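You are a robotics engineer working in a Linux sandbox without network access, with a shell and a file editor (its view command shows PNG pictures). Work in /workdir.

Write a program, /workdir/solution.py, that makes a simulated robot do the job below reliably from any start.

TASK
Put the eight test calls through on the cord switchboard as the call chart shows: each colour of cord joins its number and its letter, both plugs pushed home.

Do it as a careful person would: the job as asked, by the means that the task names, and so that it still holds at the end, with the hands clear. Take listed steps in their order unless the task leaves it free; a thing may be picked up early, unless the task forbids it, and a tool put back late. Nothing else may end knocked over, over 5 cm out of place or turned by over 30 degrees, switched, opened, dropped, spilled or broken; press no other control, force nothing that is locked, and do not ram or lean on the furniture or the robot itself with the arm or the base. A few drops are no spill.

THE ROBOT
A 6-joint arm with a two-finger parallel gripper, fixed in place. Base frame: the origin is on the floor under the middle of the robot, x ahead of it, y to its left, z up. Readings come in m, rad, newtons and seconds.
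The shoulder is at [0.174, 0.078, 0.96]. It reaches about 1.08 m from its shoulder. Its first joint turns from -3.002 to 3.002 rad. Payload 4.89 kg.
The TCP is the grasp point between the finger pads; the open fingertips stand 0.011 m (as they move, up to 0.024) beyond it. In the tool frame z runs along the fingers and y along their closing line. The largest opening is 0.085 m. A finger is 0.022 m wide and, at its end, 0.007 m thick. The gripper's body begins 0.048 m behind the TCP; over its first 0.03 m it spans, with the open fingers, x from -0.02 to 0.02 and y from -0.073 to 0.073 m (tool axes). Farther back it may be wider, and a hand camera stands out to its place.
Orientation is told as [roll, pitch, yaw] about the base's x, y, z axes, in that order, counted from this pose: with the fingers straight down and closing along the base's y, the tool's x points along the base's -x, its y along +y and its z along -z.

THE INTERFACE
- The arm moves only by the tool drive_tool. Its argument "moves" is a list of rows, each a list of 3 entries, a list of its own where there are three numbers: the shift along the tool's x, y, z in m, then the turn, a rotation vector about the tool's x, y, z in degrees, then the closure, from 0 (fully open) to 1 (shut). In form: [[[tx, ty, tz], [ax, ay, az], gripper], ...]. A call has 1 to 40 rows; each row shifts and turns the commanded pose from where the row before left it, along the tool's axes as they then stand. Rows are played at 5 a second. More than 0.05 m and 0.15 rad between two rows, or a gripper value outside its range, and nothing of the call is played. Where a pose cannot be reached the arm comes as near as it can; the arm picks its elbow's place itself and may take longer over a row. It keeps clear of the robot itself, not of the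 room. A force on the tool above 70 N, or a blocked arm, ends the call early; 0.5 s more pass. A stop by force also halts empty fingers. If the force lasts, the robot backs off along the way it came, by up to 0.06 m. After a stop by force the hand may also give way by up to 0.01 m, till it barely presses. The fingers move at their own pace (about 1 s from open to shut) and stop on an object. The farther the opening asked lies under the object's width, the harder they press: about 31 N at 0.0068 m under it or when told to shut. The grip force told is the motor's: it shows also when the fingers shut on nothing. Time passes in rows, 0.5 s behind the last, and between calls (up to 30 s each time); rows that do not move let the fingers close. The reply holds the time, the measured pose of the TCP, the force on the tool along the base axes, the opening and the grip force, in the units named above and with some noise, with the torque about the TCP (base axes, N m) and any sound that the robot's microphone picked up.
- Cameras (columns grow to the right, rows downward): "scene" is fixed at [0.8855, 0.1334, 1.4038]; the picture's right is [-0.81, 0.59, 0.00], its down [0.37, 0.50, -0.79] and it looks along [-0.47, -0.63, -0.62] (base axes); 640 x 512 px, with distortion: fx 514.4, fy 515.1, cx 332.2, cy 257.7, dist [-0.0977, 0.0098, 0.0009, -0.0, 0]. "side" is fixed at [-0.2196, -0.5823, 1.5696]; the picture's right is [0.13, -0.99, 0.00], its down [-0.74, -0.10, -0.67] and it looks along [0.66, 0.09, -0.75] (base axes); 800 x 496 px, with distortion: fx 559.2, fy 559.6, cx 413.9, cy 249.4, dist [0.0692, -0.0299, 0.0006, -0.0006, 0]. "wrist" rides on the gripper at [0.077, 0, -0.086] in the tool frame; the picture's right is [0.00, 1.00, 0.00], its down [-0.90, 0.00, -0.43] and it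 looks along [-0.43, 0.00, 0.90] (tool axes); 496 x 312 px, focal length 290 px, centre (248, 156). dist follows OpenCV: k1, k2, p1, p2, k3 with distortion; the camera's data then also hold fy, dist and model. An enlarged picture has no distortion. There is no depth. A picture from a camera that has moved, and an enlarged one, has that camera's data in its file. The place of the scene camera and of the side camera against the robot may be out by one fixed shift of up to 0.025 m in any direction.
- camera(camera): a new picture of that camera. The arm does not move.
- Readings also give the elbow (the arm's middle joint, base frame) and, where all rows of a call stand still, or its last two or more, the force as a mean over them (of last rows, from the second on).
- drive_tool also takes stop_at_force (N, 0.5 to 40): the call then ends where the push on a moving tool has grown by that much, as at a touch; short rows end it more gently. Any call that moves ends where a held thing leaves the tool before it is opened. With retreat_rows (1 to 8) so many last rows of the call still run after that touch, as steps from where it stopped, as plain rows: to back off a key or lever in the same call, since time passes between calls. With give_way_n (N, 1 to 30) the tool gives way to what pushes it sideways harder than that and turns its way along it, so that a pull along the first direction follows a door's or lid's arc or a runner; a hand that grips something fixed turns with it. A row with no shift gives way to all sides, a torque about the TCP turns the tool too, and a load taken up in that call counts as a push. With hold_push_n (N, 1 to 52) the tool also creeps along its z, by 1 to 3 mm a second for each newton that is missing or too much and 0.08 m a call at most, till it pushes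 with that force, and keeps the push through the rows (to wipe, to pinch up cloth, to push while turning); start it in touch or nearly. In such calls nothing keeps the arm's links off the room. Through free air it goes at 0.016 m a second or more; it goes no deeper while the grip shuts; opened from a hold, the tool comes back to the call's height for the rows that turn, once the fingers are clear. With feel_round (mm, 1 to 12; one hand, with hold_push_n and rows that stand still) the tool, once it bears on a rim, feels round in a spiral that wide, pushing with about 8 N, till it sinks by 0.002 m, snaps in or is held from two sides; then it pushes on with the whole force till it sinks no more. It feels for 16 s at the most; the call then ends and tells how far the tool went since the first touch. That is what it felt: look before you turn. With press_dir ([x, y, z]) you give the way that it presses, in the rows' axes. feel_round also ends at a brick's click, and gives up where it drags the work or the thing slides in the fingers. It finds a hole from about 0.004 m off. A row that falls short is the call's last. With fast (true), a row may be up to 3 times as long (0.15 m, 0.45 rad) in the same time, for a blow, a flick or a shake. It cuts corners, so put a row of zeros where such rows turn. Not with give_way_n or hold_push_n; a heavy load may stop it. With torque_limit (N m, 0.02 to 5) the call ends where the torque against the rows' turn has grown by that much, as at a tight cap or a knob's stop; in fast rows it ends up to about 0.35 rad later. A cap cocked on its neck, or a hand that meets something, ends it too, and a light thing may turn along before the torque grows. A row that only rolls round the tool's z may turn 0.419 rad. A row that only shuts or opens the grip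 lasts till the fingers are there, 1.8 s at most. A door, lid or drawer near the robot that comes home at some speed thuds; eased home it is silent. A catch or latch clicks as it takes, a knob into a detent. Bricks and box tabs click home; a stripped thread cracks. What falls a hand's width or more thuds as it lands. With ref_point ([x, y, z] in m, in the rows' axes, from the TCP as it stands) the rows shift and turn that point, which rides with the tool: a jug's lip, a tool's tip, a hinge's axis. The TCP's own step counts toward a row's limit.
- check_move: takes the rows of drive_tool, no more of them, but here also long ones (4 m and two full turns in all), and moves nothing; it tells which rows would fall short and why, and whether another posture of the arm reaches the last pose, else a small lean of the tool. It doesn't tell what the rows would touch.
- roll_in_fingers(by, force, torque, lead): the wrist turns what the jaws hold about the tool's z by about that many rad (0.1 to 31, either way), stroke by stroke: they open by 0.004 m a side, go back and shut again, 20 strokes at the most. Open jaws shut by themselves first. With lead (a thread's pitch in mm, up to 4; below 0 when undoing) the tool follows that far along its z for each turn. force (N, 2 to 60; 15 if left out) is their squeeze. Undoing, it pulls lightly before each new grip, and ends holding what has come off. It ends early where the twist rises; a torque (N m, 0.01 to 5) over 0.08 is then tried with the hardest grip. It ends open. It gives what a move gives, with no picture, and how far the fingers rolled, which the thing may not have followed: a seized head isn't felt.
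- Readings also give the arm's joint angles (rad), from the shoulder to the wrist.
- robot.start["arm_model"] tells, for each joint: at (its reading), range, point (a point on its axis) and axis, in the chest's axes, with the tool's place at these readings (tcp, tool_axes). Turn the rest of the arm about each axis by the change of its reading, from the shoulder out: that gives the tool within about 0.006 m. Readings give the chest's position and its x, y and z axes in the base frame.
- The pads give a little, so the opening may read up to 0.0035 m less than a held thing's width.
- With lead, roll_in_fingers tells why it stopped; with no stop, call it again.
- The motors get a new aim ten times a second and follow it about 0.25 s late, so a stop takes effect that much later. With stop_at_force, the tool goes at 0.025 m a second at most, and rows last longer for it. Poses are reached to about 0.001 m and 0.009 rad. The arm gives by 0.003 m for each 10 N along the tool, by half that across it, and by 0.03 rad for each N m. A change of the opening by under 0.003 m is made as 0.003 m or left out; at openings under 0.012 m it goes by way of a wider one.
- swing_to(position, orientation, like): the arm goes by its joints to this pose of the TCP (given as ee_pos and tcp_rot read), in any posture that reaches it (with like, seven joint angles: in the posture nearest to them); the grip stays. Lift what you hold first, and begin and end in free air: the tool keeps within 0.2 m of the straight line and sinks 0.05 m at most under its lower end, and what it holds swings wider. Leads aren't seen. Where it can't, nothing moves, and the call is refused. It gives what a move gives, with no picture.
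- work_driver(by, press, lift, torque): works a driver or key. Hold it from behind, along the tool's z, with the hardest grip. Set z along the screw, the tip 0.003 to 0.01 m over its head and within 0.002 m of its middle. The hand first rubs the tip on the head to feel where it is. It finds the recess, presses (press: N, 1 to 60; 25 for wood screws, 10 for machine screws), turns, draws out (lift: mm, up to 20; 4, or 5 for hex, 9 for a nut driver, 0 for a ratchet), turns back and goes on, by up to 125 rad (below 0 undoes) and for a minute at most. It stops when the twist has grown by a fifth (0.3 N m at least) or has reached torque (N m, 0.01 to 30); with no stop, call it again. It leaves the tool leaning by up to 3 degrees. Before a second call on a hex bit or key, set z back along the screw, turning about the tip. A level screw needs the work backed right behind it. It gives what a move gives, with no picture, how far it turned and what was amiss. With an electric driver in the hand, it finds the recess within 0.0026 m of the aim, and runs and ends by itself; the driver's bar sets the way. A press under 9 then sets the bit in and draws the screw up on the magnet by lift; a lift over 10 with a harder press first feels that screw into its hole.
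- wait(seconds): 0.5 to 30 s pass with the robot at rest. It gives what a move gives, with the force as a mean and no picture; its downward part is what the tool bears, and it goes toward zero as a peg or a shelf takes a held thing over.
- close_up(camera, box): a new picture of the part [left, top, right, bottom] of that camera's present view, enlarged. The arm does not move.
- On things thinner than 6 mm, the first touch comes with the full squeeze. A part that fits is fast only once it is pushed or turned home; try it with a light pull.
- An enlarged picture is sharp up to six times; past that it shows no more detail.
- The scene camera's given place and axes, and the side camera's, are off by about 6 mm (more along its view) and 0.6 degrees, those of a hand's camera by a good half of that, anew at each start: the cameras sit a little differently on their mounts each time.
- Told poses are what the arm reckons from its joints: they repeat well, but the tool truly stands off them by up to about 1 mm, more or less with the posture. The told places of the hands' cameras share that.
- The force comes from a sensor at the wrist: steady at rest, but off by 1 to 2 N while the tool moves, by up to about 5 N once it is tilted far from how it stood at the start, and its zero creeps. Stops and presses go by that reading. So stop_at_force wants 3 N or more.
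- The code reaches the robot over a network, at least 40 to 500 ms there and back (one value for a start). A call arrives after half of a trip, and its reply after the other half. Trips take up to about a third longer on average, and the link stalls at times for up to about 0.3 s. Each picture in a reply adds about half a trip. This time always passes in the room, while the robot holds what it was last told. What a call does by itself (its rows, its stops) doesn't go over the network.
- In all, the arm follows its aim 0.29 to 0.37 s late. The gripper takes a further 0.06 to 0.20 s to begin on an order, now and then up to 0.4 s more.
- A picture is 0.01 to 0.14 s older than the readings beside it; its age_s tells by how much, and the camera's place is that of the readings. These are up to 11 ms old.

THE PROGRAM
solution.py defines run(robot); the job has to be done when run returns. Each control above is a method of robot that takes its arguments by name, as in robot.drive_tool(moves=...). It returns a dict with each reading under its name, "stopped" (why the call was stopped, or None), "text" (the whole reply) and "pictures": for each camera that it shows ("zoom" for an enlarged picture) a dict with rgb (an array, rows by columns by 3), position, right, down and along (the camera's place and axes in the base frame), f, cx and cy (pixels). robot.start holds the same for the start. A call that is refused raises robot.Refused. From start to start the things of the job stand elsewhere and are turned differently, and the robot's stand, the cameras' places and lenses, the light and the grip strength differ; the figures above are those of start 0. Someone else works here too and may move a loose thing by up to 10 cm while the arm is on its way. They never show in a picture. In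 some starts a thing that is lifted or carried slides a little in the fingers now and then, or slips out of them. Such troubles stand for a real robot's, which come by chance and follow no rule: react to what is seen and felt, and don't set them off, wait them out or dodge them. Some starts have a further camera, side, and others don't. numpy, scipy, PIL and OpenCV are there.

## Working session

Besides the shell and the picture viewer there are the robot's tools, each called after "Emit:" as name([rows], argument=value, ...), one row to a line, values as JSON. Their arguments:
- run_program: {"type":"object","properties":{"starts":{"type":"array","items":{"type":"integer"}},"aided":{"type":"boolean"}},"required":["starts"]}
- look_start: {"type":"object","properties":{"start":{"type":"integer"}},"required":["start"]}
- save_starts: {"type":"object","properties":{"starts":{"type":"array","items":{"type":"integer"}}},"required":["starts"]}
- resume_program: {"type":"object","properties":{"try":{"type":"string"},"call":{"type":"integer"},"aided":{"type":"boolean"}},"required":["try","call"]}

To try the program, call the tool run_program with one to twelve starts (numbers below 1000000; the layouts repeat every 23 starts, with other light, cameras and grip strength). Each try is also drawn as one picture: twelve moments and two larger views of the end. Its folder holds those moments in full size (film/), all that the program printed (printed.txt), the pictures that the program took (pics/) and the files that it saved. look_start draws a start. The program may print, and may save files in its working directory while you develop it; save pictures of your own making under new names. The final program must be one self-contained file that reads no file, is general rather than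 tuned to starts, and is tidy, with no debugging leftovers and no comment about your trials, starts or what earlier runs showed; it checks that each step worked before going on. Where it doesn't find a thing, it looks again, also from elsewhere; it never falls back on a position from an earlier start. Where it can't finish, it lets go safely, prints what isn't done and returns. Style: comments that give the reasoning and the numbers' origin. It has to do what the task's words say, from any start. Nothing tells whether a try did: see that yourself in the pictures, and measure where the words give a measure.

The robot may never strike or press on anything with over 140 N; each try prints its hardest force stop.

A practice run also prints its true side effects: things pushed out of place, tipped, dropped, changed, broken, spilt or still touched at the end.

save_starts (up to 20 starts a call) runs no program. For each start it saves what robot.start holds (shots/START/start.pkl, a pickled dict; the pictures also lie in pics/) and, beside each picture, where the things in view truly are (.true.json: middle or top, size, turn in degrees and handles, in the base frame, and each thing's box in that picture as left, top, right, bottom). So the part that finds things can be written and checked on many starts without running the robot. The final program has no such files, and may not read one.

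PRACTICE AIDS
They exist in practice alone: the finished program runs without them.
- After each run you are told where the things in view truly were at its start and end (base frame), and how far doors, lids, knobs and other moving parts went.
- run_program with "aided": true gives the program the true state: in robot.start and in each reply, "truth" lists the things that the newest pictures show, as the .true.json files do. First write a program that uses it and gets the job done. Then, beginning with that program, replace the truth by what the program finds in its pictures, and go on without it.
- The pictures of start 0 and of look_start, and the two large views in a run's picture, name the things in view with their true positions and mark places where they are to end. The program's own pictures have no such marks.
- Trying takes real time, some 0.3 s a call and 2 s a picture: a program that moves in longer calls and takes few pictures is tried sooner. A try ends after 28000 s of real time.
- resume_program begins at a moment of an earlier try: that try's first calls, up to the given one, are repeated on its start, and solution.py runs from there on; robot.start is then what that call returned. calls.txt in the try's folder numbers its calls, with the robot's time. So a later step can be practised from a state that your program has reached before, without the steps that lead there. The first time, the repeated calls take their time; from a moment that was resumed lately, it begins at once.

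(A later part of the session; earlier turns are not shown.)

```bash
cd /workdir/dev && cat src/e_chart.py src/f_room.py
```

```text
CHART_WIDTH, CHART_HEIGHT, CHART_LEAN = 0.422, 0.302, np.radians(30)
CELLS = np.array([(x, 0.224 - 0.0605 * row) for x in (-0.1035, 0.1035) for row in range(4)])
BAR_RISE, BAR_HALF, BADGE_SHIFT = 0.006, np.array([0.050, 0.0062]), 0.0705


class Chart:
    """The call chart, by the middle of its lower edge and the heading of its lines."""

    def __init__(self, x, y, table, yaw):
        self.foot, self.yaw = np.array([x, y, table]), yaw
        self.right, self.back = level(yaw), level(yaw + np.pi / 2)
        self.up = UP * np.cos(CHART_LEAN) + self.back * np.sin(CHART_LEAN)

    def at(self, places):
        return self.foot + places[..., :1] * self.right + places[..., 1:] * self.up


def find_chart(view, board):
    """The place behind the board where the eight colour bars stand out most from their cells."""
    def bar_contrast(feet, yaw, along, rim):
        spots = np.array([[(x, y) for x in along] for y in (0, BAR_HALF[1] + rim, -BAR_HALF[1] - rim)])
        points = Chart(0, 0, board.table, yaw).at(CELLS[:, None, None] + [0, BAR_RISE] + spots)
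        pixels = view.pixels(points.reshape(-1, 3) + feet[:, None])
        tone = view.sample(pixels, tones(view)).reshape(len(feet), *points.shape)
        bar = tone[:, :, :1].mean(3, keepdims=True)
        contrast = np.linalg.norm(tone[:, :, 1:] - bar, axis=-1).mean(-1).min(-1)
        uneven = np.linalg.norm(tone[:, :, :1] - bar, axis=-1).mean((2, 3))
        return np.clip((contrast - 2 * uneven) / (contrast + 0.2), 0, 1).mean(1)

    def best(centre, right, half, step, yaws, along, rim):
        feet = plane_grid(centre, right * step[0] / step[1], np.cross(UP, right), half, step[1]).reshape(-1, 3)
        scores = np.array([bar_contrast(feet, yaw, along, rim) for yaw in yaws])
        turn_index, foot_index = np.unravel_index(np.argmax(scores), scores.shape)
        return scores.max(), feet[foot_index], yaws[turn_index]

    behind = (board.centre - 0.3 * board.axes[:, 1]) * [1, 1, 0]
    _, foot, yaw = best(behind, board.axes[:, 0], (0.12, 0.22), (0.015, 0.006),
                        board.yaw + np.pi + np.radians(np.arange(-39, 40, 3)), (-0.035, 0, 0.035), 0.005)
    score, foot, yaw = best(foot, level(yaw), (0.021, 0.012), (0.0015, 0.0015), yaw + np.radians(np.arange(-4, 4.1, 1)),
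                            np.linspace(-0.048, 0.048, 9), 0.002)
    return score, Chart(*foot[:2], board.table, yaw)


def glyph(view, centre, right, down, half):
    """The ink of a printed character, brought to a standard place and size."""
    light = view.sample(view.pixels(plane_grid(centre, right, down, half, half[1] / 24))).mean(-1)
    paper, dark = np.percentile(light, (75, 4))
    ink = np.clip(1.5 * (paper - light) / (paper - dark + 1) - 0.5, 0, 1).astype(np.float32)
    _, labels, stats, _ = cv2.connectedComponentsWithStats(np.uint8(ink > 0.15))
    core = labels[12:-12, labels.shape[1] // 4:-(labels.shape[1] // 4)]
    ink *= np.isin(labels, core[core > 0])
    moments = cv2.moments(ink + 1e-6)
    middle = np.array([moments["m10"], moments["m01"]]) / moments["m00"]
    scale = np.sqrt(np.array([moments["mu20"], moments["mu02"]]) / moments["m00"]) / 6
    standard = cv2.warpAffine(ink, np.column_stack([np.diag(scale), middle - 15.5 * scale]), (32, 32),
                              flags=cv2.WARP_INVERSE_MAP | cv2.INTER_LINEAR)
    standard = cv2.GaussianBlur(standard, (0, 0), 1.0).ravel()
    return unit(standard - standard.mean() + 1e-9)


def read_chart(view, chart, board, board_views):
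    """{colour: (number, letter)} and the weakest match of a character with the board's labels."""
    jacks, weakest = [], 1
    for names, side in ((JACKS[:8], -1), (JACKS[8:], 1)):
        badges = [glyph(view, chart.at(cell + [side * BADGE_SHIFT, 0]), chart.right, -chart.up, (0.0145, 0.0155))
                  for cell in CELLS]
        match = np.zeros((8, 8))
        for column, name in enumerate(names):
            place = board.jack(name) + side * LABEL_SHIFT * board.axes[:, 1]
            for seen in board_views:
                if seen.inside(seen.pixels(place), 12):
                    label = glyph(seen, place, -board.axes[:, 0], board.axes[:, 1], (0.010, 0.0075))
                    match[:, column] = np.maximum(match[:, column], np.dot(badges, label))
        cells, columns = linear_sum_assignment(-match)
        jacks.append([names[column] for column in columns])
        weakest = min(weakest, match[cells, columns].min())
    colours = []
    for cell in CELLS:
        bar, paper = (view.sample(view.pixels(plane_grid(chart.at(cell + [0, rise]), chart.right, chart.up, (0.03, 0.002), 0.002)))
                      for rise in (BAR_RISE, BAR_RISE + 0.012))
        colours.append(colour_name(np.median(bar, axis=(0, 1)), np.median(paper, axis=(0, 1))))
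    return dict(zip(colours, zip(*jacks))), weakest

PAD_CORNER = np.array([-0.011, 0.0, 0.024])
WIDE, NARROW, RELEASED, HELD = 0.030, 0.023, 0.024, 0.0145


def box_points(low, high, step):
    """Points on the faces of a box."""
    lines = [np.linspace(a, b, int(np.ceil(abs(b - a) / step)) + 1) for a, b in zip(low, high)]
    points = np.stack(np.meshgrid(*lines), -1).reshape(-1, 3)
    return points[np.any(np.isclose(points, low) | np.isclose(points, high), axis=1)]


@lru_cache(maxsize=None)
def hand_points(opening):
    """The hand's skin in tool axes, for openings up to about 0.04 m."""
    inner = opening / 2
    knuckle = 0.059 + 0.55 * inner
    finger = np.vstack([box_points((-0.011, inner, -0.014), (0.011, inner + 0.007, 0.0235), 0.0076),
                        box_points((-0.0065, inner + 0.014, -0.014), (0.0065, inner + 0.014, 0.019), 0.007),
                        box_points((-0.014, inner + 0.012, -0.019), (0.014, inner + 0.033, -0.019), 0.014),
                        *[np.linspace((x, inner + 0.033, -0.019), (x, knuckle, -0.066), 6) for x in (-0.014, 0, 0.014)]])
    angles = np.radians(np.arange(0, 360, 30))
    body = [(0.042 * np.cos(a), 0.042 * np.sin(a), z) for a in angles for z in np.arange(-0.1, -0.25, -0.025)]
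    camera = [(x, y, z) for x, z in ((0.064, -0.092), (0.086, -0.083), (0.097, -0.107), (0.075, -0.116), (0.05, -0.1))
              for y in (-0.018, 0, 0.018)]
    return np.vstack([finger, finger * [1, -1, 1], body, camera,
                      box_points((-0.02, -0.045, -0.080), (0.02, 0.045, -0.048), 0.016),
                      box_points((-0.014, -knuckle, -0.080), (0.014, knuckle, -0.080), 0.016),
                      box_points((-0.053, -0.017, -0.122), (-0.032, 0.017, -0.084), 0.019)])


def box_distance(local, half):
    excess = np.abs(local) - half
    return np.linalg.norm(np.maximum(excess, 0), axis=-1) + np.minimum(excess.max(-1), 0)


def plug_distance(points, plug):
    """From each point to a plug. Nothing gets under a plug from above, so points count as no lower than it."""
    points = np.maximum(points, [-np.inf, -np.inf, plug.middle[2]])
    back = np.clip((plug.tip - points) @ plug.axis, 0, PLUG_LENGTH)
    radius = np.where((back > PIN_LENGTH - 0.003) & (back < BARREL_END + 0.003), BARREL_R, PIN_R)
    return np.linalg.norm(points - plug.at(back), axis=-1) - radius


class Room:
    """What the hand has to keep clear of: table, board, chart and seated plugs."""

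    def __init__(self, kinematics, board):
        self.kinematics, self.board = kinematics, board
        self.chart = None
        self.seated = {}
        self.outline = None

    def floor(self, point):
        """The height of what a plug at this place lies on."""
        return self.board.top if np.all(abs(self.board.local(point)[:2]) < BOARD_HALF) else self.board.table

    def distance(self, points):
        """From each point to the nearest thing that stands on the table."""
        half = np.append(BOARD_HALF, BOARD_HEIGHT)
        gap = box_distance(self.board.local(points) + BOARD_HEIGHT * UP, half)
        if self.chart:
            # The chart counts as solid behind its face, where its stand is, and 0.01 m larger all round.
            chart, local = self.chart, points - self.chart.foot
            face = np.cross(chart.right, chart.up)
            gap = np.minimum(gap, np.max([local @ face, abs(local @ chart.right) - CHART_WIDTH / 2,
                                          local[..., 2] - CHART_HEIGHT * chart.up[2]], axis=0) - 0.01)
        if self.seated:
            local = self.board.local(points)[..., None, :] - self.board.local(np.array([*map(self.board.jack, self.seated)]))
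            above = local[..., 2] - (PLUG_LENGTH - PIN_LENGTH)
            aside = np.hypot(local[..., 0], local[..., 1]) - BARREL_R
            gap = np.minimum(gap, np.maximum(above, aside).min(-1))
        return gap

    def inland(self, point):
        """How far inside the table's outline a point lies."""
        return cv2.pointPolygonTest(self.outline, (float(point[0]), float(point[1])), True)

    def clearance(self, pose, opening):
        """The least gap between the robot and the room, or -1 where the arm cannot take the pose."""
        joints = self.kinematics.joints(pose)
        if joints is None:
            return -1
        hand = pose.position + hand_points(opening) @ pose.axes.T
        arm = np.vstack([joints[1:], (joints[0] + joints[1]) / 2])
        links = np.minimum(self.distance(arm), arm[:, 2] - self.board.table).min() - 0.075
        # Only the fingers may come down to the table.
        low = np.min(hand[:, 2] + 0.01 * (hand_points(opening)[:, 2] > 0)) - self.board.table
        return min(self.distance(hand).min(), links, low)

    def way_clear(self, poses, opening, margin=0.004):
        return all(self.clearance(pose, opening) > margin
                   for first, last in zip(poses, poses[1:]) for pose in first.towards(last, 0.02, 0.1))

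    def nudged(self, pose, good):
        """The nearest good pose on the same level, towards the robot, away from its mast or in between."""
        inward = heading(self.kinematics.foot - pose.position)
        for shift in np.arange(0, 0.4, 0.01):
            for side in (0, 0.8, 1.6, 2.4) if shift else (0,):
                other = pose.shifted(shift * level(inward - side))
                if good(other):
                    return other
        return pose

    def in_reach(self, pose):
        return self.nudged(pose, lambda other: self.kinematics.joints(other) is not None)

    def aloft(self, pose, height):
        """A clear pose over this one, with the fingers straight down, at this height or above."""
        raised = Pose(np.append(pose.position[:2], max(pose.position[2], self.board.table + height)), pose.yaw, 0)
        return self.nudged(raised, lambda other: all(self.clearance(other.shifted(shift), WIDE) > 0.005 for shift in around(0, 0.012)))

    def climb(self, pose, height, opening):
        """A clear way from pose up to the given height, or None."""
        top = self.aloft(pose, height)
        for back, rise in ((0, 0.08), (0.08, 0), (0, 0.04), (0.04, 0), (0, 0)):
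            if pose.position[2] + rise <= top.position[2] or not back + rise:
                way = [pose, pose.shifted(rise * UP - back * pose.axes[:, 2]), top]
                if self.way_clear(way, opening, 0.002):
                    return way
        return None


class Hold:
    """How a plug sits in the fingers: its grip point and axis in tool axes, and the hand's lean back over its cord."""

    def __init__(self, grip, axis, lean):
        self.grip, self.axis, self.lean = grip, axis, lean
        self.tip = grip + GRIP * axis


class Grasp:
    """A way to take a plug by its barrel, with the fingers leaning back over its cord by the given angle."""

    def __init__(self, plug, lean, floor, skew=0.0, by_sleeve=False):
        self.plug, self.lean, self.skew, self.by_sleeve = plug, lean, skew, by_sleeve
        if by_sleeve:
            back = BARREL_END + 0.004 + (0.022 * np.cos(lean) if lean >= 0 else 0.006 * np.tan(-lean))
        else:
            back = BARREL_END - 0.002 - 0.006 * np.tan(lean) if lean >= 0 else 0.044
        self.openings = (0.014, 0.009) if by_sleeve else (WIDE, NARROW) if abs(skew) < 0.2 else (WIDE,)
        self.widths = (0.002, 0.009) if by_sleeve else (HELD - 0.001, HELD + 0.001)
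        centre = plug.at(back)
        # A negative lean turns the hand round, so that the camera stays on its upper side.
        tilt = lean - plug.dip
        self.yaw, self.tilt = plug.yaw + skew + np.pi * (lean < 0), -tilt if lean < 0 else tilt
        axes = hand_axes(self.yaw, self.tilt)
        over = np.cos(plug.dip) * UP + np.sin(plug.dip) * level(plug.yaw + skew)
        lowest = min(0, (axes @ (PAD_CORNER * [-2, 0, 0]))[2])
        depth = min(0.0062, (centre[2] + lowest - floor - 0.0013) / max(over[2], 0.1))
        self.position = centre - depth * over - axes @ PAD_CORNER
        # The closing pads turn a skew plug into line with them.
        axis = pin_direction(plug.yaw + skew, plug.dip)
        self.hold = Hold(axes.T @ (centre + (back - GRIP) * axis - self.position), axes.T @ axis, lean)


def table_outline(views, board):
    """The convex outline of what has the colour of the table beside the board."""
    grid = plane_grid(board.centre - BOARD_HEIGHT * UP, board.axes[:, 0], board.axes[:, 1], (0.7, 0.5), 0.005)
    local = board.local(grid)[..., :2]
    beside = box_distance(abs(local + [0, 0.1]) - [0.38, 0], (0.15, 0.15)) < 0   # the chart never stands there
    seen = [(view.sample(pixels, tones(view))[..., 1:], view.inside(pixels, 2))
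            for view in views for pixels in [view.pixels(grid)]]
    table = np.median(np.concatenate([hue[inside & beside] for hue, inside in seen]), axis=0)
    # Light and shade change the table's hue by up to 0.05, and the floor's is 0.25 away.
    like = np.any([inside & (np.linalg.norm((hue - table) * [1, 0.6], axis=-1) < 0.12) for hue, inside in seen], axis=0)
    like = cv2.morphologyEx(np.uint8(like), cv2.MORPH_OPEN, np.ones((3, 3))) | (box_distance(local, BOARD_HALF) < 0.03)
    _, parts = cv2.connectedComponents(cv2.morphologyEx(np.uint8(like), cv2.MORPH_CLOSE, np.ones((5, 5))))
    return cv2.convexHull(np.float32(grid[parts == parts[tuple(np.array(parts.shape) // 2)]][:, :2]))
```

```bash
cd /workdir/dev && cat src/g_lookout.py src/h_plan.py
```

```text
# ---------------------------------------------------------------- looking round

USUAL_TOP = 0.80   # a board on a table of the usual 0.74 m; only the first, rough search relies on it
CRUISE = 0.32      # over the table; the chart's upper edge is at 0.26
# Six patches round the board, in its axes; one enlarged picture shows each at 1 mm a pixel.
TILES = [(-0.32, 0.105), (-0.32, -0.125), (0, -0.13), (0.32, -0.125), (0.32, 0.105), (0, 0.14)]
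TILE_HALF = np.array([0.225, 0.14])


class Lookout:
    """Takes the wrist camera round the table, and keeps what it has seen."""

    def __init__(self, robot):
        self.arm = Arm(robot)
        self.room = None
        self.calls = {}          # colour: (number, letter)
        self.loose = []          # the plugs that lie about
        self.free = set()        # the colours whose cord has no other across it
        self.blind_surveys = 0
        self.strips = self.chart_face = None

    @property
    def board(self):
        return self.room.board

    @property
    def front(self):
        """The heading from the numbers to the letters, which is towards the robot."""
        return self.board.yaw + np.pi / 2

    def on_table(self, x, y, height=BARREL_R):
        return self.board.centre + self.board.axes @ [x, y, height - BOARD_HEIGHT]

    def rectangle(self, centre, half):
        return centre + np.array([(x * half[0], y * half[1], 0) for x in (-1, 1) for y in (-1, 1)]) @ self.board.axes.T

    def open_jacks(self, colour):
        return [jack for jack in self.calls[colour] if jack not in self.room.seated]

    def follow(self, *poses, step=0.04, **options):
        """Go through these poses on straight lines, which give way where the arm's reach ends."""
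        way = [self.arm.pose]
        for pose in poses:
            way += way[-1].towards(pose, step, 0.12)
        return self.arm.move(*map(self.room.in_reach, way[1:]), **options)

    def way_up(self, height, start=None):
        """Poses from where the hand is up to this height. From a spot that is too tight it rises straight first."""
        start = start or self.arm.pose
        return (self.room.climb(start, height, np.clip(self.arm.opening, HELD, WIDE))
                or [start, start.shifted(0.04 * UP), self.room.aloft(start, height)])

    def travel(self, goal, height=CRUISE):
        """Go up, across at the given height and down to goal."""
        here, opening = self.arm.pose, np.clip(self.arm.opening, HELD, WIDE)
        down = self.room.climb(goal, height, opening)
        if down is None:
            raise Setback("no clear way to a pose")
        way = [*self.way_up(height), *down[::-1]]
        lowest = min(here.position[2], goal.position[2]) - self.board.table
        if lowest > height - 0.08 and self.room.way_clear([here, goal], opening):
            way = [here, goal]
        if not self.follow(*way[1:]):
            raise Setback("the arm was stopped on its way")

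    def view_from(self, point, distance, sight, swings=range(-90, 91, 15)):
        """Go where the wrist camera sees point as nearly along sight as the arm's reach allows."""
        options = []
        for swing in np.radians(swings):
            for tilt in np.radians(np.arange(-48, 50, 6)):
                miss = np.arccos(np.clip(hand_axes(self.front + swing, tilt - SIGHT_LEAN)[:, 2] @ unit(sight), -1, 1))
                options.append((miss + 0.1 * abs(swing), self.front + swing, tilt))
        for _, yaw, tilt in sorted(options):
            pose = self.arm.looking_at(point, distance, yaw, tilt)
            if self.room.clearance(pose, WIDE) > 0.02 and self.room.climb(pose, CRUISE, WIDE):
                return self.travel(pose)
        raise Setback("no place to look from")

    def overview(self):
        """A picture of the whole board, with the foot of the chart between the fingers."""
        self.arm.opening = FULL_OPENING
        self.travel(self.room.in_reach(self.arm.looking_at(self.board.centre, 0.36, self.front, 0)))
        return self.arm.look()

    def sight_board(self):
        """Find the board roughly in any camera's picture, swinging the arm aside if it does not show."""
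        arm, foot = self.arm, self.arm.kinematics.foot
        for swing in (0, 0.5, -0.8):
            if swing:
                here = arm.pose
                position = foot + turn(swing * UP) @ (here.position - foot)
                arm.move(arm.pose_at([*position[:2], USUAL_TOP + CRUISE], here.yaw + swing, 0))
            found = [find_board(arm.look(camera), USUAL_TOP, foot + [0.25, -0.3, 0], 0.9) for camera in arm.robot.start["pictures"]]
            rings, board = max(found, key=lambda pair: pair[0])
            self.log("sight", [round(f[0], 1) for f in found])
            if rings > 9:
                self.room = Room(arm.kinematics, board)
                return
        raise Setback("the switchboard is nowhere in sight")

    def measure_board(self):
        """Fit the board's pose and the camera's mounting to the rings as seen from six sides."""
        arm = self.arm
        views = [self.overview()]
        rings, board = find_board(views[0], self.board.top, self.board.centre, 0.3)
        if rings < 11:
            raise Setback("the switchboard is not where it seemed to be")
        self.room.board = board
        # The chart is placed roughly first, so that the low views keep clear of it.
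        self.travel(arm.looking_at(self.on_table(0, -0.33, 0.18), 0.5, self.front, np.radians(-40)))
        self.room.chart = find_chart(arm.look(), self.board)[1]
        for shift, distance, yaw, tilt in ((0.07, 0.25, 70, 35), (0.11, 0.22, 0, 12), (0, 0.2, 0, -30),
                                           (-0.11, 0.22, 0, 12), (-0.07, 0.25, -70, 35)):
            point = self.board.centre + shift * self.board.axes[:, 0]
            for further in (1, 1.3):
                pose = arm.looking_at(point, further * distance, self.front + np.radians(yaw), np.radians(tilt))
                if self.room.clearance(pose, WIDE) > 0.03 and self.room.climb(pose, 0.15, WIDE):
                    self.travel(pose, 0.15)
                    views.append(arm.look())
                    break
        for search in (0.012, 0.003):
            rings = [see_rings(view.remount(arm.mount), self.board, search) for view in views]
            self.room.board, mount, error = fit_board(rings, self.board)
            arm.mount = mount if error < 0.0006 else arm.mount
        self.log("board", self.board.pose.round(4).tolist(), arm.mount * 1000, "err %.2f" % (error * 1000), [len(r[1]) for r in rings])
        # A good fit leaves 0.2 mm, and the jacks forgive 2.5 mm.
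        if error > 0.0006 or sum(len(index) >= 6 for _, index, _ in rings) < 3:
            raise Setback("the rings do not fit one board")

    def face_chart(self, distance):
        """Place the chart by a picture from its front, and return that picture."""
        for _ in range(2):
            chart = self.room.chart
            self.view_from(chart.at(np.array([0, 0.17])), distance, np.cross(chart.up, chart.right))
            view = self.arm.zoom(chart.at(np.array([[-0.23, -0.02], [0.23, -0.02], [-0.23, 0.28], [0.23, 0.28]])))
            score, self.room.chart = find_chart(view, self.board)
            self.log("chart %.2f" % score)
            if score > 0.4:
                return view
            self.room.chart = find_chart(self.arm.look(), self.board)[1]
        return view

    def read_calls(self):
        for distance in (0.5, 0.42, 0.58):
            self.view_from(self.board.centre, distance - 0.08, -UP, [0])
            labels = [self.arm.zoom(self.rectangle(self.board.centre + side * 0.08 * self.board.axes[:, 0], (0.09, 0.075)))
                      for side in (-1, 1)]
            calls, weakest = read_chart(self.face_chart(distance), self.room.chart, self.board, labels)
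            self.log("weakest %.2f" % weakest, " ".join(k[:3] + v[0] + v[1] for k, v in calls.items()))
            if len(calls) == 8 and weakest > 0.7:
                self.calls = calls
                return
        raise Setback("the chart could not be read")

    def check_furniture(self):
        """Board and chart stand loose. See whether they have moved since the last look, and follow them."""
        view = self.overview()
        if self.strips is None:
            self.strips = label_strips(view, self.board)
        board, match = follow_board(view, self.board, self.strips)
        shift = np.linalg.norm(board.jacks - self.board.jacks, axis=1).max()
        # The middle of the picture's lowest quarter shows the chart and little else.
        width, height = view.size
        face = cv2.GaussianBlur(view.rgb.mean(-1), (0, 0), 3)[3 * height // 4:, 3 * width // 8:5 * width // 8]
        same = 1 if self.chart_face is None else np.corrcoef(face.ravel(), self.chart_face.ravel())[0, 1]
        self.log("furniture %.2f %.1f chart %.2f" % (match, shift * 1000, same))
        self.chart_face = face
        if match > 0.6 and shift > 0.001:
            self.room.board = board
        if same < 0.6:
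            self.face_chart(0.5)

    def plugs_in(self, view, centre, half):
        """The plugs on the level of centre that a picture shows, without look-alikes on the board or the chart."""
        def in_the_open(plug):
            ray = plug.middle + np.outer(np.arange(0, 0.3, 0.01), unit(view.position - plug.middle))
            return self.room.distance(ray).min() > 0 and abs(centre[2] - self.room.floor(plug.middle)) < 0.03
        return [plug for plug in spot_plugs(view, centre, half) if plug.score > 0.3 and in_the_open(plug)]

    def note(self, plugs):
        """Keep the first of these plugs, as many of each colour as are not seated."""
        self.loose = [plug for colour in self.calls
                      for plug in [p for p in plugs if p.colour == colour][:len(self.open_jacks(colour))]]

    def survey(self):
        """Look for the loose plugs: where they were last seen, then if need be all over the table and on the board."""
        cords = [self.board.local(plug.at(np.array([0.05, 0.15, 0.25])))[:, :2] for plug in self.loose]
        likely = {int(np.argmin(np.max(abs(spot - TILES) / TILE_HALF, axis=1))) for cord in cords for spot in cord}
        tiles = [self.on_table(*tile) for tile in TILES]
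        batches = [[tiles[k] for k in sorted(likely)], [tile for k, tile in enumerate(tiles) if k not in likely],
                   [self.board.centre + BARREL_R * UP, self.on_table(0.55, 0), self.on_table(-0.55, 0)]]
        # After a survey that missed a plug the next one looks aslant, past whatever hid it.
        sight = (0, 0.45, -0.45)[self.blind_surveys % 3] * self.board.axes[:, 1] - UP
        views, wide, plugs = [], [], []
        self.arm.opening = FULL_OPENING
        for batch, doubt in zip(batches, (0.42, 0.35, 0)):
            for centre in batch:
                with suppress(Setback):   # one patch beyond the arm's reach must not end the search
                    self.view_from(centre, 0.46, sight, [0])
                    views.append(self.arm.zoom(self.rectangle(centre, TILE_HALF)))
                    plugs += self.plugs_in(views[-1], centre, 0.27)
                    if self.room.outline is None:
                        wide.append(self.arm.look())
            self.note(distinct(plugs))
            # Look-alikes score up to about 0.4, so a weak find does not end the search.
            if len(self.loose) + len(self.room.seated) == len(JACKS) and all(plug.score > doubt for plug in self.loose):
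                break
        self.blind_surveys = self.blind_surveys + 1 if batch is batches[-1] else 0
        if wide:
            self.room.outline = table_outline(wide, self.board)
        self.free = uncovered(views, self.loose, self.board) if self.loose else set()
        self.log("survey", " ".join("%s%.2f" % (p.colour[:3], p.score) for p in self.loose), "covered", {p.colour for p in self.loose} - self.free)

    def locate(self, colour, near, half=0.1):
        """The plugs of this colour near a place, measured from two directions."""
        near = np.append(near[:2], self.room.floor(near) + BARREL_R)
        toward = unit((near - self.arm.kinematics.foot) * [1, 1, 0])
        outward = unit((near - self.board.centre) * [1, 1, 0])
        views = []
        for sight in (0.7 * toward - 0.3 * outward - UP, -UP):
            self.view_from(near, 0.40, sight)
            views.append(self.arm.zoom(around(near, half)))
        side, top = views
        found = self.plugs_in(top, near, 1.7 * half)
        for index, plug in enumerate(found):
            if plug.colour == colour:
                raised = raise_plug(plug, top, side)
                self.log("  raise", "%.2f %.2f" % (plug.quality, raised.quality), "z %.1f dip %.1f" % ((raised.middle[2] - near[2]) * 1000, np.degrees(raised.dip)))
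                if raised.quality > 0.7 * plug.quality:
                    found[index] = rested(raised, near[2] - BARREL_R)
        unseen = [plug for plug in self.loose
                  if plug.colour != colour and not top.inside(top.pixels(plug.at(np.array([0, PLUG_LENGTH]))), 5).all()]
        self.note(distinct(found + unseen))
        return [plug for plug in self.loose if plug.colour == colour]

    def not_shown_home(self, jacks):
        """Those of these jacks whose plug is not seen to be home from any of five sides; cords hide some views."""
        doubtful = set(jacks)
        self.arm.opening = FULL_OPENING
        for sight in ((0.3, -1, -1), (-0.3, -1, -1), (0, -0.7, -1), (0.8, -0.8, -1), (-0.8, -0.8, -1)):
            for half in (JACKS[:4] + JACKS[8:12], JACKS[4:8] + JACKS[12:]):
                holes = {jack: self.board.jack(jack) for jack in half if jack in doubtful}
                if holes:
                    self.view_from(np.mean(list(holes.values()), axis=0), 0.3, self.board.axes @ sight, [0, 15, -15])
                    view = self.arm.zoom([around(hole + 0.005 * UP, 0.025) for hole in holes.values()])
                    doubtful -= {jack for jack, hole in holes.items() if shows_home(view, hole, self.room.seated[jack])}
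                    if doubtful & set(half): self.log("  unseen", sight, sorted(doubtful & set(half)))  # dev
        self.log("doubtful", sorted(doubtful), "of", len(jacks))
        return sorted(doubtful)


# ---------------------------------------------------------------- planning

LEANS = np.radians((14, 20, 28, 35, 45, 50, 55, 60))
MOVING_LEANS = np.radians((20, -20, 35, -35, 8, -8, 50, -50))   # good enough to move a plug on the table
BEST_LEAN = np.radians(48)   # halfway: as much room for the hand at the table as at the jack
# A cord whose first plug is seated leaves the other's tip about this far from that jack, at least and at most.
NEAR_REACH, FAR_REACH = 0.20, 0.25


class Planner(Lookout):
    """Chooses grasps, the hand's heading at a jack, and places to lay plugs down."""

    def __init__(self, robot):
        super().__init__(robot)
        self.failures = Counter()   # for each colour, the steps since the last that seated a plug
        self.random = np.random.default_rng(0)

    def grasp_pose(self, grasp):
        return self.arm.pose_at(grasp.position, grasp.yaw, grasp.tilt)

    @staticmethod
    def before(pose):
        """Where the hand waits over a grasp, clear of the plug and with all of it in view."""
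        return pose.shifted(0.025 * UP - 0.015 * pose.axes[:, 2])

    def upright(self, hold, tip, yaw):
        """The pose that has the held plug upright, with its tip at this place."""
        tilt = hold.lean - np.pi / 2
        return self.arm.pose_at(tip - hand_axes(yaw, tilt) @ hold.tip, yaw, tilt)

    def usual_hold(self, lean):
        return Grasp(Plug([0, 0, BARREL_R, 0, 0]), lean, 0).hold

    def fits_at(self, hold, jack, yaw):
        """Whether the hand can come down to the jack, push the plug home, let go and back off."""
        home = self.upright(hold, self.board.jack(jack) - PIN_LENGTH * UP, yaw)
        # While the plug slides in the fingers, the hand goes on for up to 0.01 m.
        return (self.room.kinematics.joints(home.shifted(-0.01 * UP)) is not None
                and all(self.room.clearance(home.shifted(-back * home.axes[:, 2]), RELEASED) > 0.003 for back in (0, 0.03, 0.06))
                and self.room.climb(home.shifted(0.05 * UP), CRUISE, HELD) is not None)

    def seat_yaw(self, hold, jack):
        """The heading for the hand at a jack that is nearest to the board's front, or None."""
        yaws = self.front + np.radians((0, 15, -15, 30, -30, 45, -45, 60, -60, 80, -80))
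        return next((yaw for yaw in yaws if self.fits_at(hold, jack, yaw)), None)

    def lean_costs(self, jack):
        """The leans with which a plug can now go into this jack, each with how awkward that is."""
        yaws = {lean: self.seat_yaw(self.usual_hold(lean), jack) for lean in LEANS}
        return {lean: 6 * abs(lean - BEST_LEAN) + 3 * abs(yaw - self.front) for lean, yaw in yaws.items() if yaw is not None}

    def workable(self, grasp, opening):
        """Whether the hand gets to this grasp without touching the room or another plug."""
        pose = self.grasp_pose(grasp)
        if self.room.clearance(pose, opening) < 0.003:
            return False
        hand = pose.position + hand_points(opening) @ pose.axes.T
        others = [other for other in self.loose if other is not grasp.plug and np.linalg.norm(other.middle - grasp.plug.middle) < 0.15]
        return (all(plug_distance(hand, other).min() > 0.001 for other in others)
                and self.room.way_clear([self.before(pose), pose], opening, 0.002)
                and self.room.climb(self.before(pose), CRUISE, opening) is not None)

    def grasps(self, plugs, lean_costs, skews, by_sleeve=False):
        """Workable (grasp, opening), the best first. Failures shuffle the order, so that none is repeated for ever."""
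        shuffle = 1.5 * self.failures[plugs[0].colour]
        options = [(cost + abs(skew) / 5 + 0.3 * rank + narrow + shuffle * self.random.random(), lean, skew, rank, narrow)
                   for lean, cost in lean_costs.items() for skew in skews for rank in range(len(plugs)) for narrow in (0, 1)]
        for _, lean, skew, rank, narrow in sorted(options):
            floor = self.room.floor(plugs[rank].middle)
            grasp = Grasp(plugs[rank], lean, floor + 0.002 * (floor > self.board.table), np.radians(skew), by_sleeve)
            if narrow < len(grasp.openings) and self.workable(grasp, grasp.openings[narrow]):
                yield grasp, grasp.openings[narrow]

    def direct_grasp(self, plugs, jack):
        """A (grasp, opening) from which one of the plugs can go straight into the jack, or None."""
        return next((choice for choice in self.grasps(plugs, self.lean_costs(jack), (0, 8, -8, 15, -15))
                     if self.seat_yaw(choice[0].hold, jack) is not None), None)

    def any_grasp(self, plugs):
        """A (grasp, opening) that is good enough to move one of the plugs, or None."""
        leans = {lean: 4 * abs(abs(lean) - MOVING_LEANS[0]) for lean in MOVING_LEANS}
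        return next(chain(self.grasps(plugs, leans, (0, 12, -12, 25, -25)),
                          self.grasps(plugs, leans, (0, 12, -12, 25, -25), by_sleeve=True),
                          self.grasps(plugs, leans, (35, -35))), None)

    @staticmethod
    def elbow_room(plug, others):
        """The least gap between a lying plug and other loose plugs with the first stretch of their cords."""
        line = plug.at(np.linspace(0, 0.09, 7))
        return min([np.linalg.norm(line[:, None] - other.at(np.linspace(0, 0.24, 17)), axis=-1).min() for other in others], default=1)

    def handiness(self, plug, costs):
        """From 0 to 1: how surely a plug laid here, which may roll and turn a little, can be taken to a jack with these leans.

        It counts 0.3 where it would have to be moved first, and next to nothing where the hand cannot get at it."""
        worths = sorted([(1 - 0.05 * cost, lean) for lean, cost in costs.items()] + [(0.3, lean) for lean in MOVING_LEANS], reverse=True)
        astray = [Plug(plug.pose + [*(0.02 * level(plug.yaw + way * np.pi / 2)), turned, 0])
                  for way, turned in enumerate((0, 0.15, 0, -0.15))]
        return np.prod([next((worth for worth, lean in worths
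                              if self.room.clearance(self.grasp_pose(Grasp(other, lean, self.board.table)), WIDE) > 0.003), 0.01)
                        for other in astray]) ** 0.25

    def landing(self, colour, first, second):
        """(merit, plug): where a cord's far plug is best laid down, if the jack first is served before second."""
        self.room.seated[first] = colour
        costs = self.lean_costs(second)
        options, others = [], [plug for plug in self.loose if plug.colour != colour]
        for yaw in self.board.yaw + np.radians(np.arange(0, 360, 5)):
            places = [self.board.jack(first) - (BOARD_HEIGHT - BARREL_R) * UP + (reach - BARREL_MIDDLE) * level(yaw)
                      for reach in (NEAR_REACH, FAR_REACH)]
            near, far = (Plug([*place, yaw, 0], colour) for place in places)
            # The dangling plug swings by a few cm, and nothing could be done about one that left the table.
            merit = (np.clip(self.room.inland(far.tip) / 0.12, 0, 1) * np.clip(self.room.distance(np.array(places)).min() / 0.07, 0, 1)
                     * min(0.5 + min(self.elbow_room(plug, others) for plug in (near, far)) / 0.08, 1))
            if merit > 0:
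                merit *= np.sqrt(self.handiness(near, costs) * self.handiness(far, costs))
            # After failures, chance has a say, so that a bad choice is not repeated for ever.
            merit *= self.random.uniform(0.9 ** self.failures[colour], 1)
            options.append((merit + 0.05 * min(self.room.inland(far.tip), 0.2), far))
        del self.room.seated[first]
        return max(options, key=lambda option: option[0])

    def parking(self, grasp, jack):
        """The pose in which to lay down a plug that is held this way, so that it can then be taken to the jack."""
        plug, costs = grasp.plug, self.lean_costs(jack)
        others = [other for other in self.loose if other is not plug]
        tethers = [self.board.jack(name) for name in self.calls[plug.colour] if name in self.room.seated]
        options = []
        for x, y in product(np.arange(-0.46, 0.47, 0.02), np.arange(-0.2, 0.13, 0.02)):
            place = self.on_table(x, y)
            shift = place - plug.middle
            if np.linalg.norm(shift) > 0.025 and self.room.inland(place) > 0.07 and self.room.distance(place) > 0.035:
                # Pushed backwards, a cord would curl up round its plug.
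                cost = np.linalg.norm(shift) + 0.5 * max(0, -shift @ plug.axis) + 0.02 * self.failures[plug.colour] * self.random.random()
                options += [(cost + 0.07 * abs(swing), *place, plug.yaw + swing) for swing in 0.35 * np.arange(-4, 5)]
        best, best_pose = np.inf, None
        for cost, *place in sorted(options):
            if cost > best:
                break
            moved = Plug([*place, 0])
            cords = [(moved.at(PLUG_LENGTH) - hole) * [1, 1, 0] for hole in tethers]
            if self.room.distance(moved.at(np.array([0, 0.09]))).min() < 0.025 or any(np.linalg.norm(cord) > FAR_REACH - 0.04 for cord in cords):
                continue
            # A seated cord is springy and would turn the plug back into line with itself.
            cost += sum(0.1 * abs(wrap(heading(cord) - moved.yaw)) for cord in cords) + 5 * max(0, 0.045 - self.elbow_room(moved, others))
            pose = self.grasp_pose(Grasp(moved, grasp.lean, self.board.table, 0, grasp.by_sleeve))
            if cost < best and self.room.clearance(pose, WIDE) > 0.004:
                cost += 0.5 * (1 - self.handiness(moved, costs))
                if cost < best:
                    best, best_pose, laid = cost, pose, moved
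        if best_pose is None:
            raise Setback("no free place on the table")
        return best_pose, Plug(laid.pose, plug.colour)

    def urgency(self, colour):
        """Sorts the cords: begun ones first, then those that lie on top and those on their jack's side of the board.

        Among these the jack nearest the middle comes first: its far plug has the least room and needs the freest board."""
        place = self.board.local(self.board.jack(self.calls[colour][0]))[0]
        sides = [self.board.local(plug.middle)[0] for plug in self.loose if plug.colour == colour]
        return (self.failures[colour] // TURN, len(self.open_jacks(colour)), not sides, colour not in self.free,
                place * sum(sides) < 0, abs(place))
```

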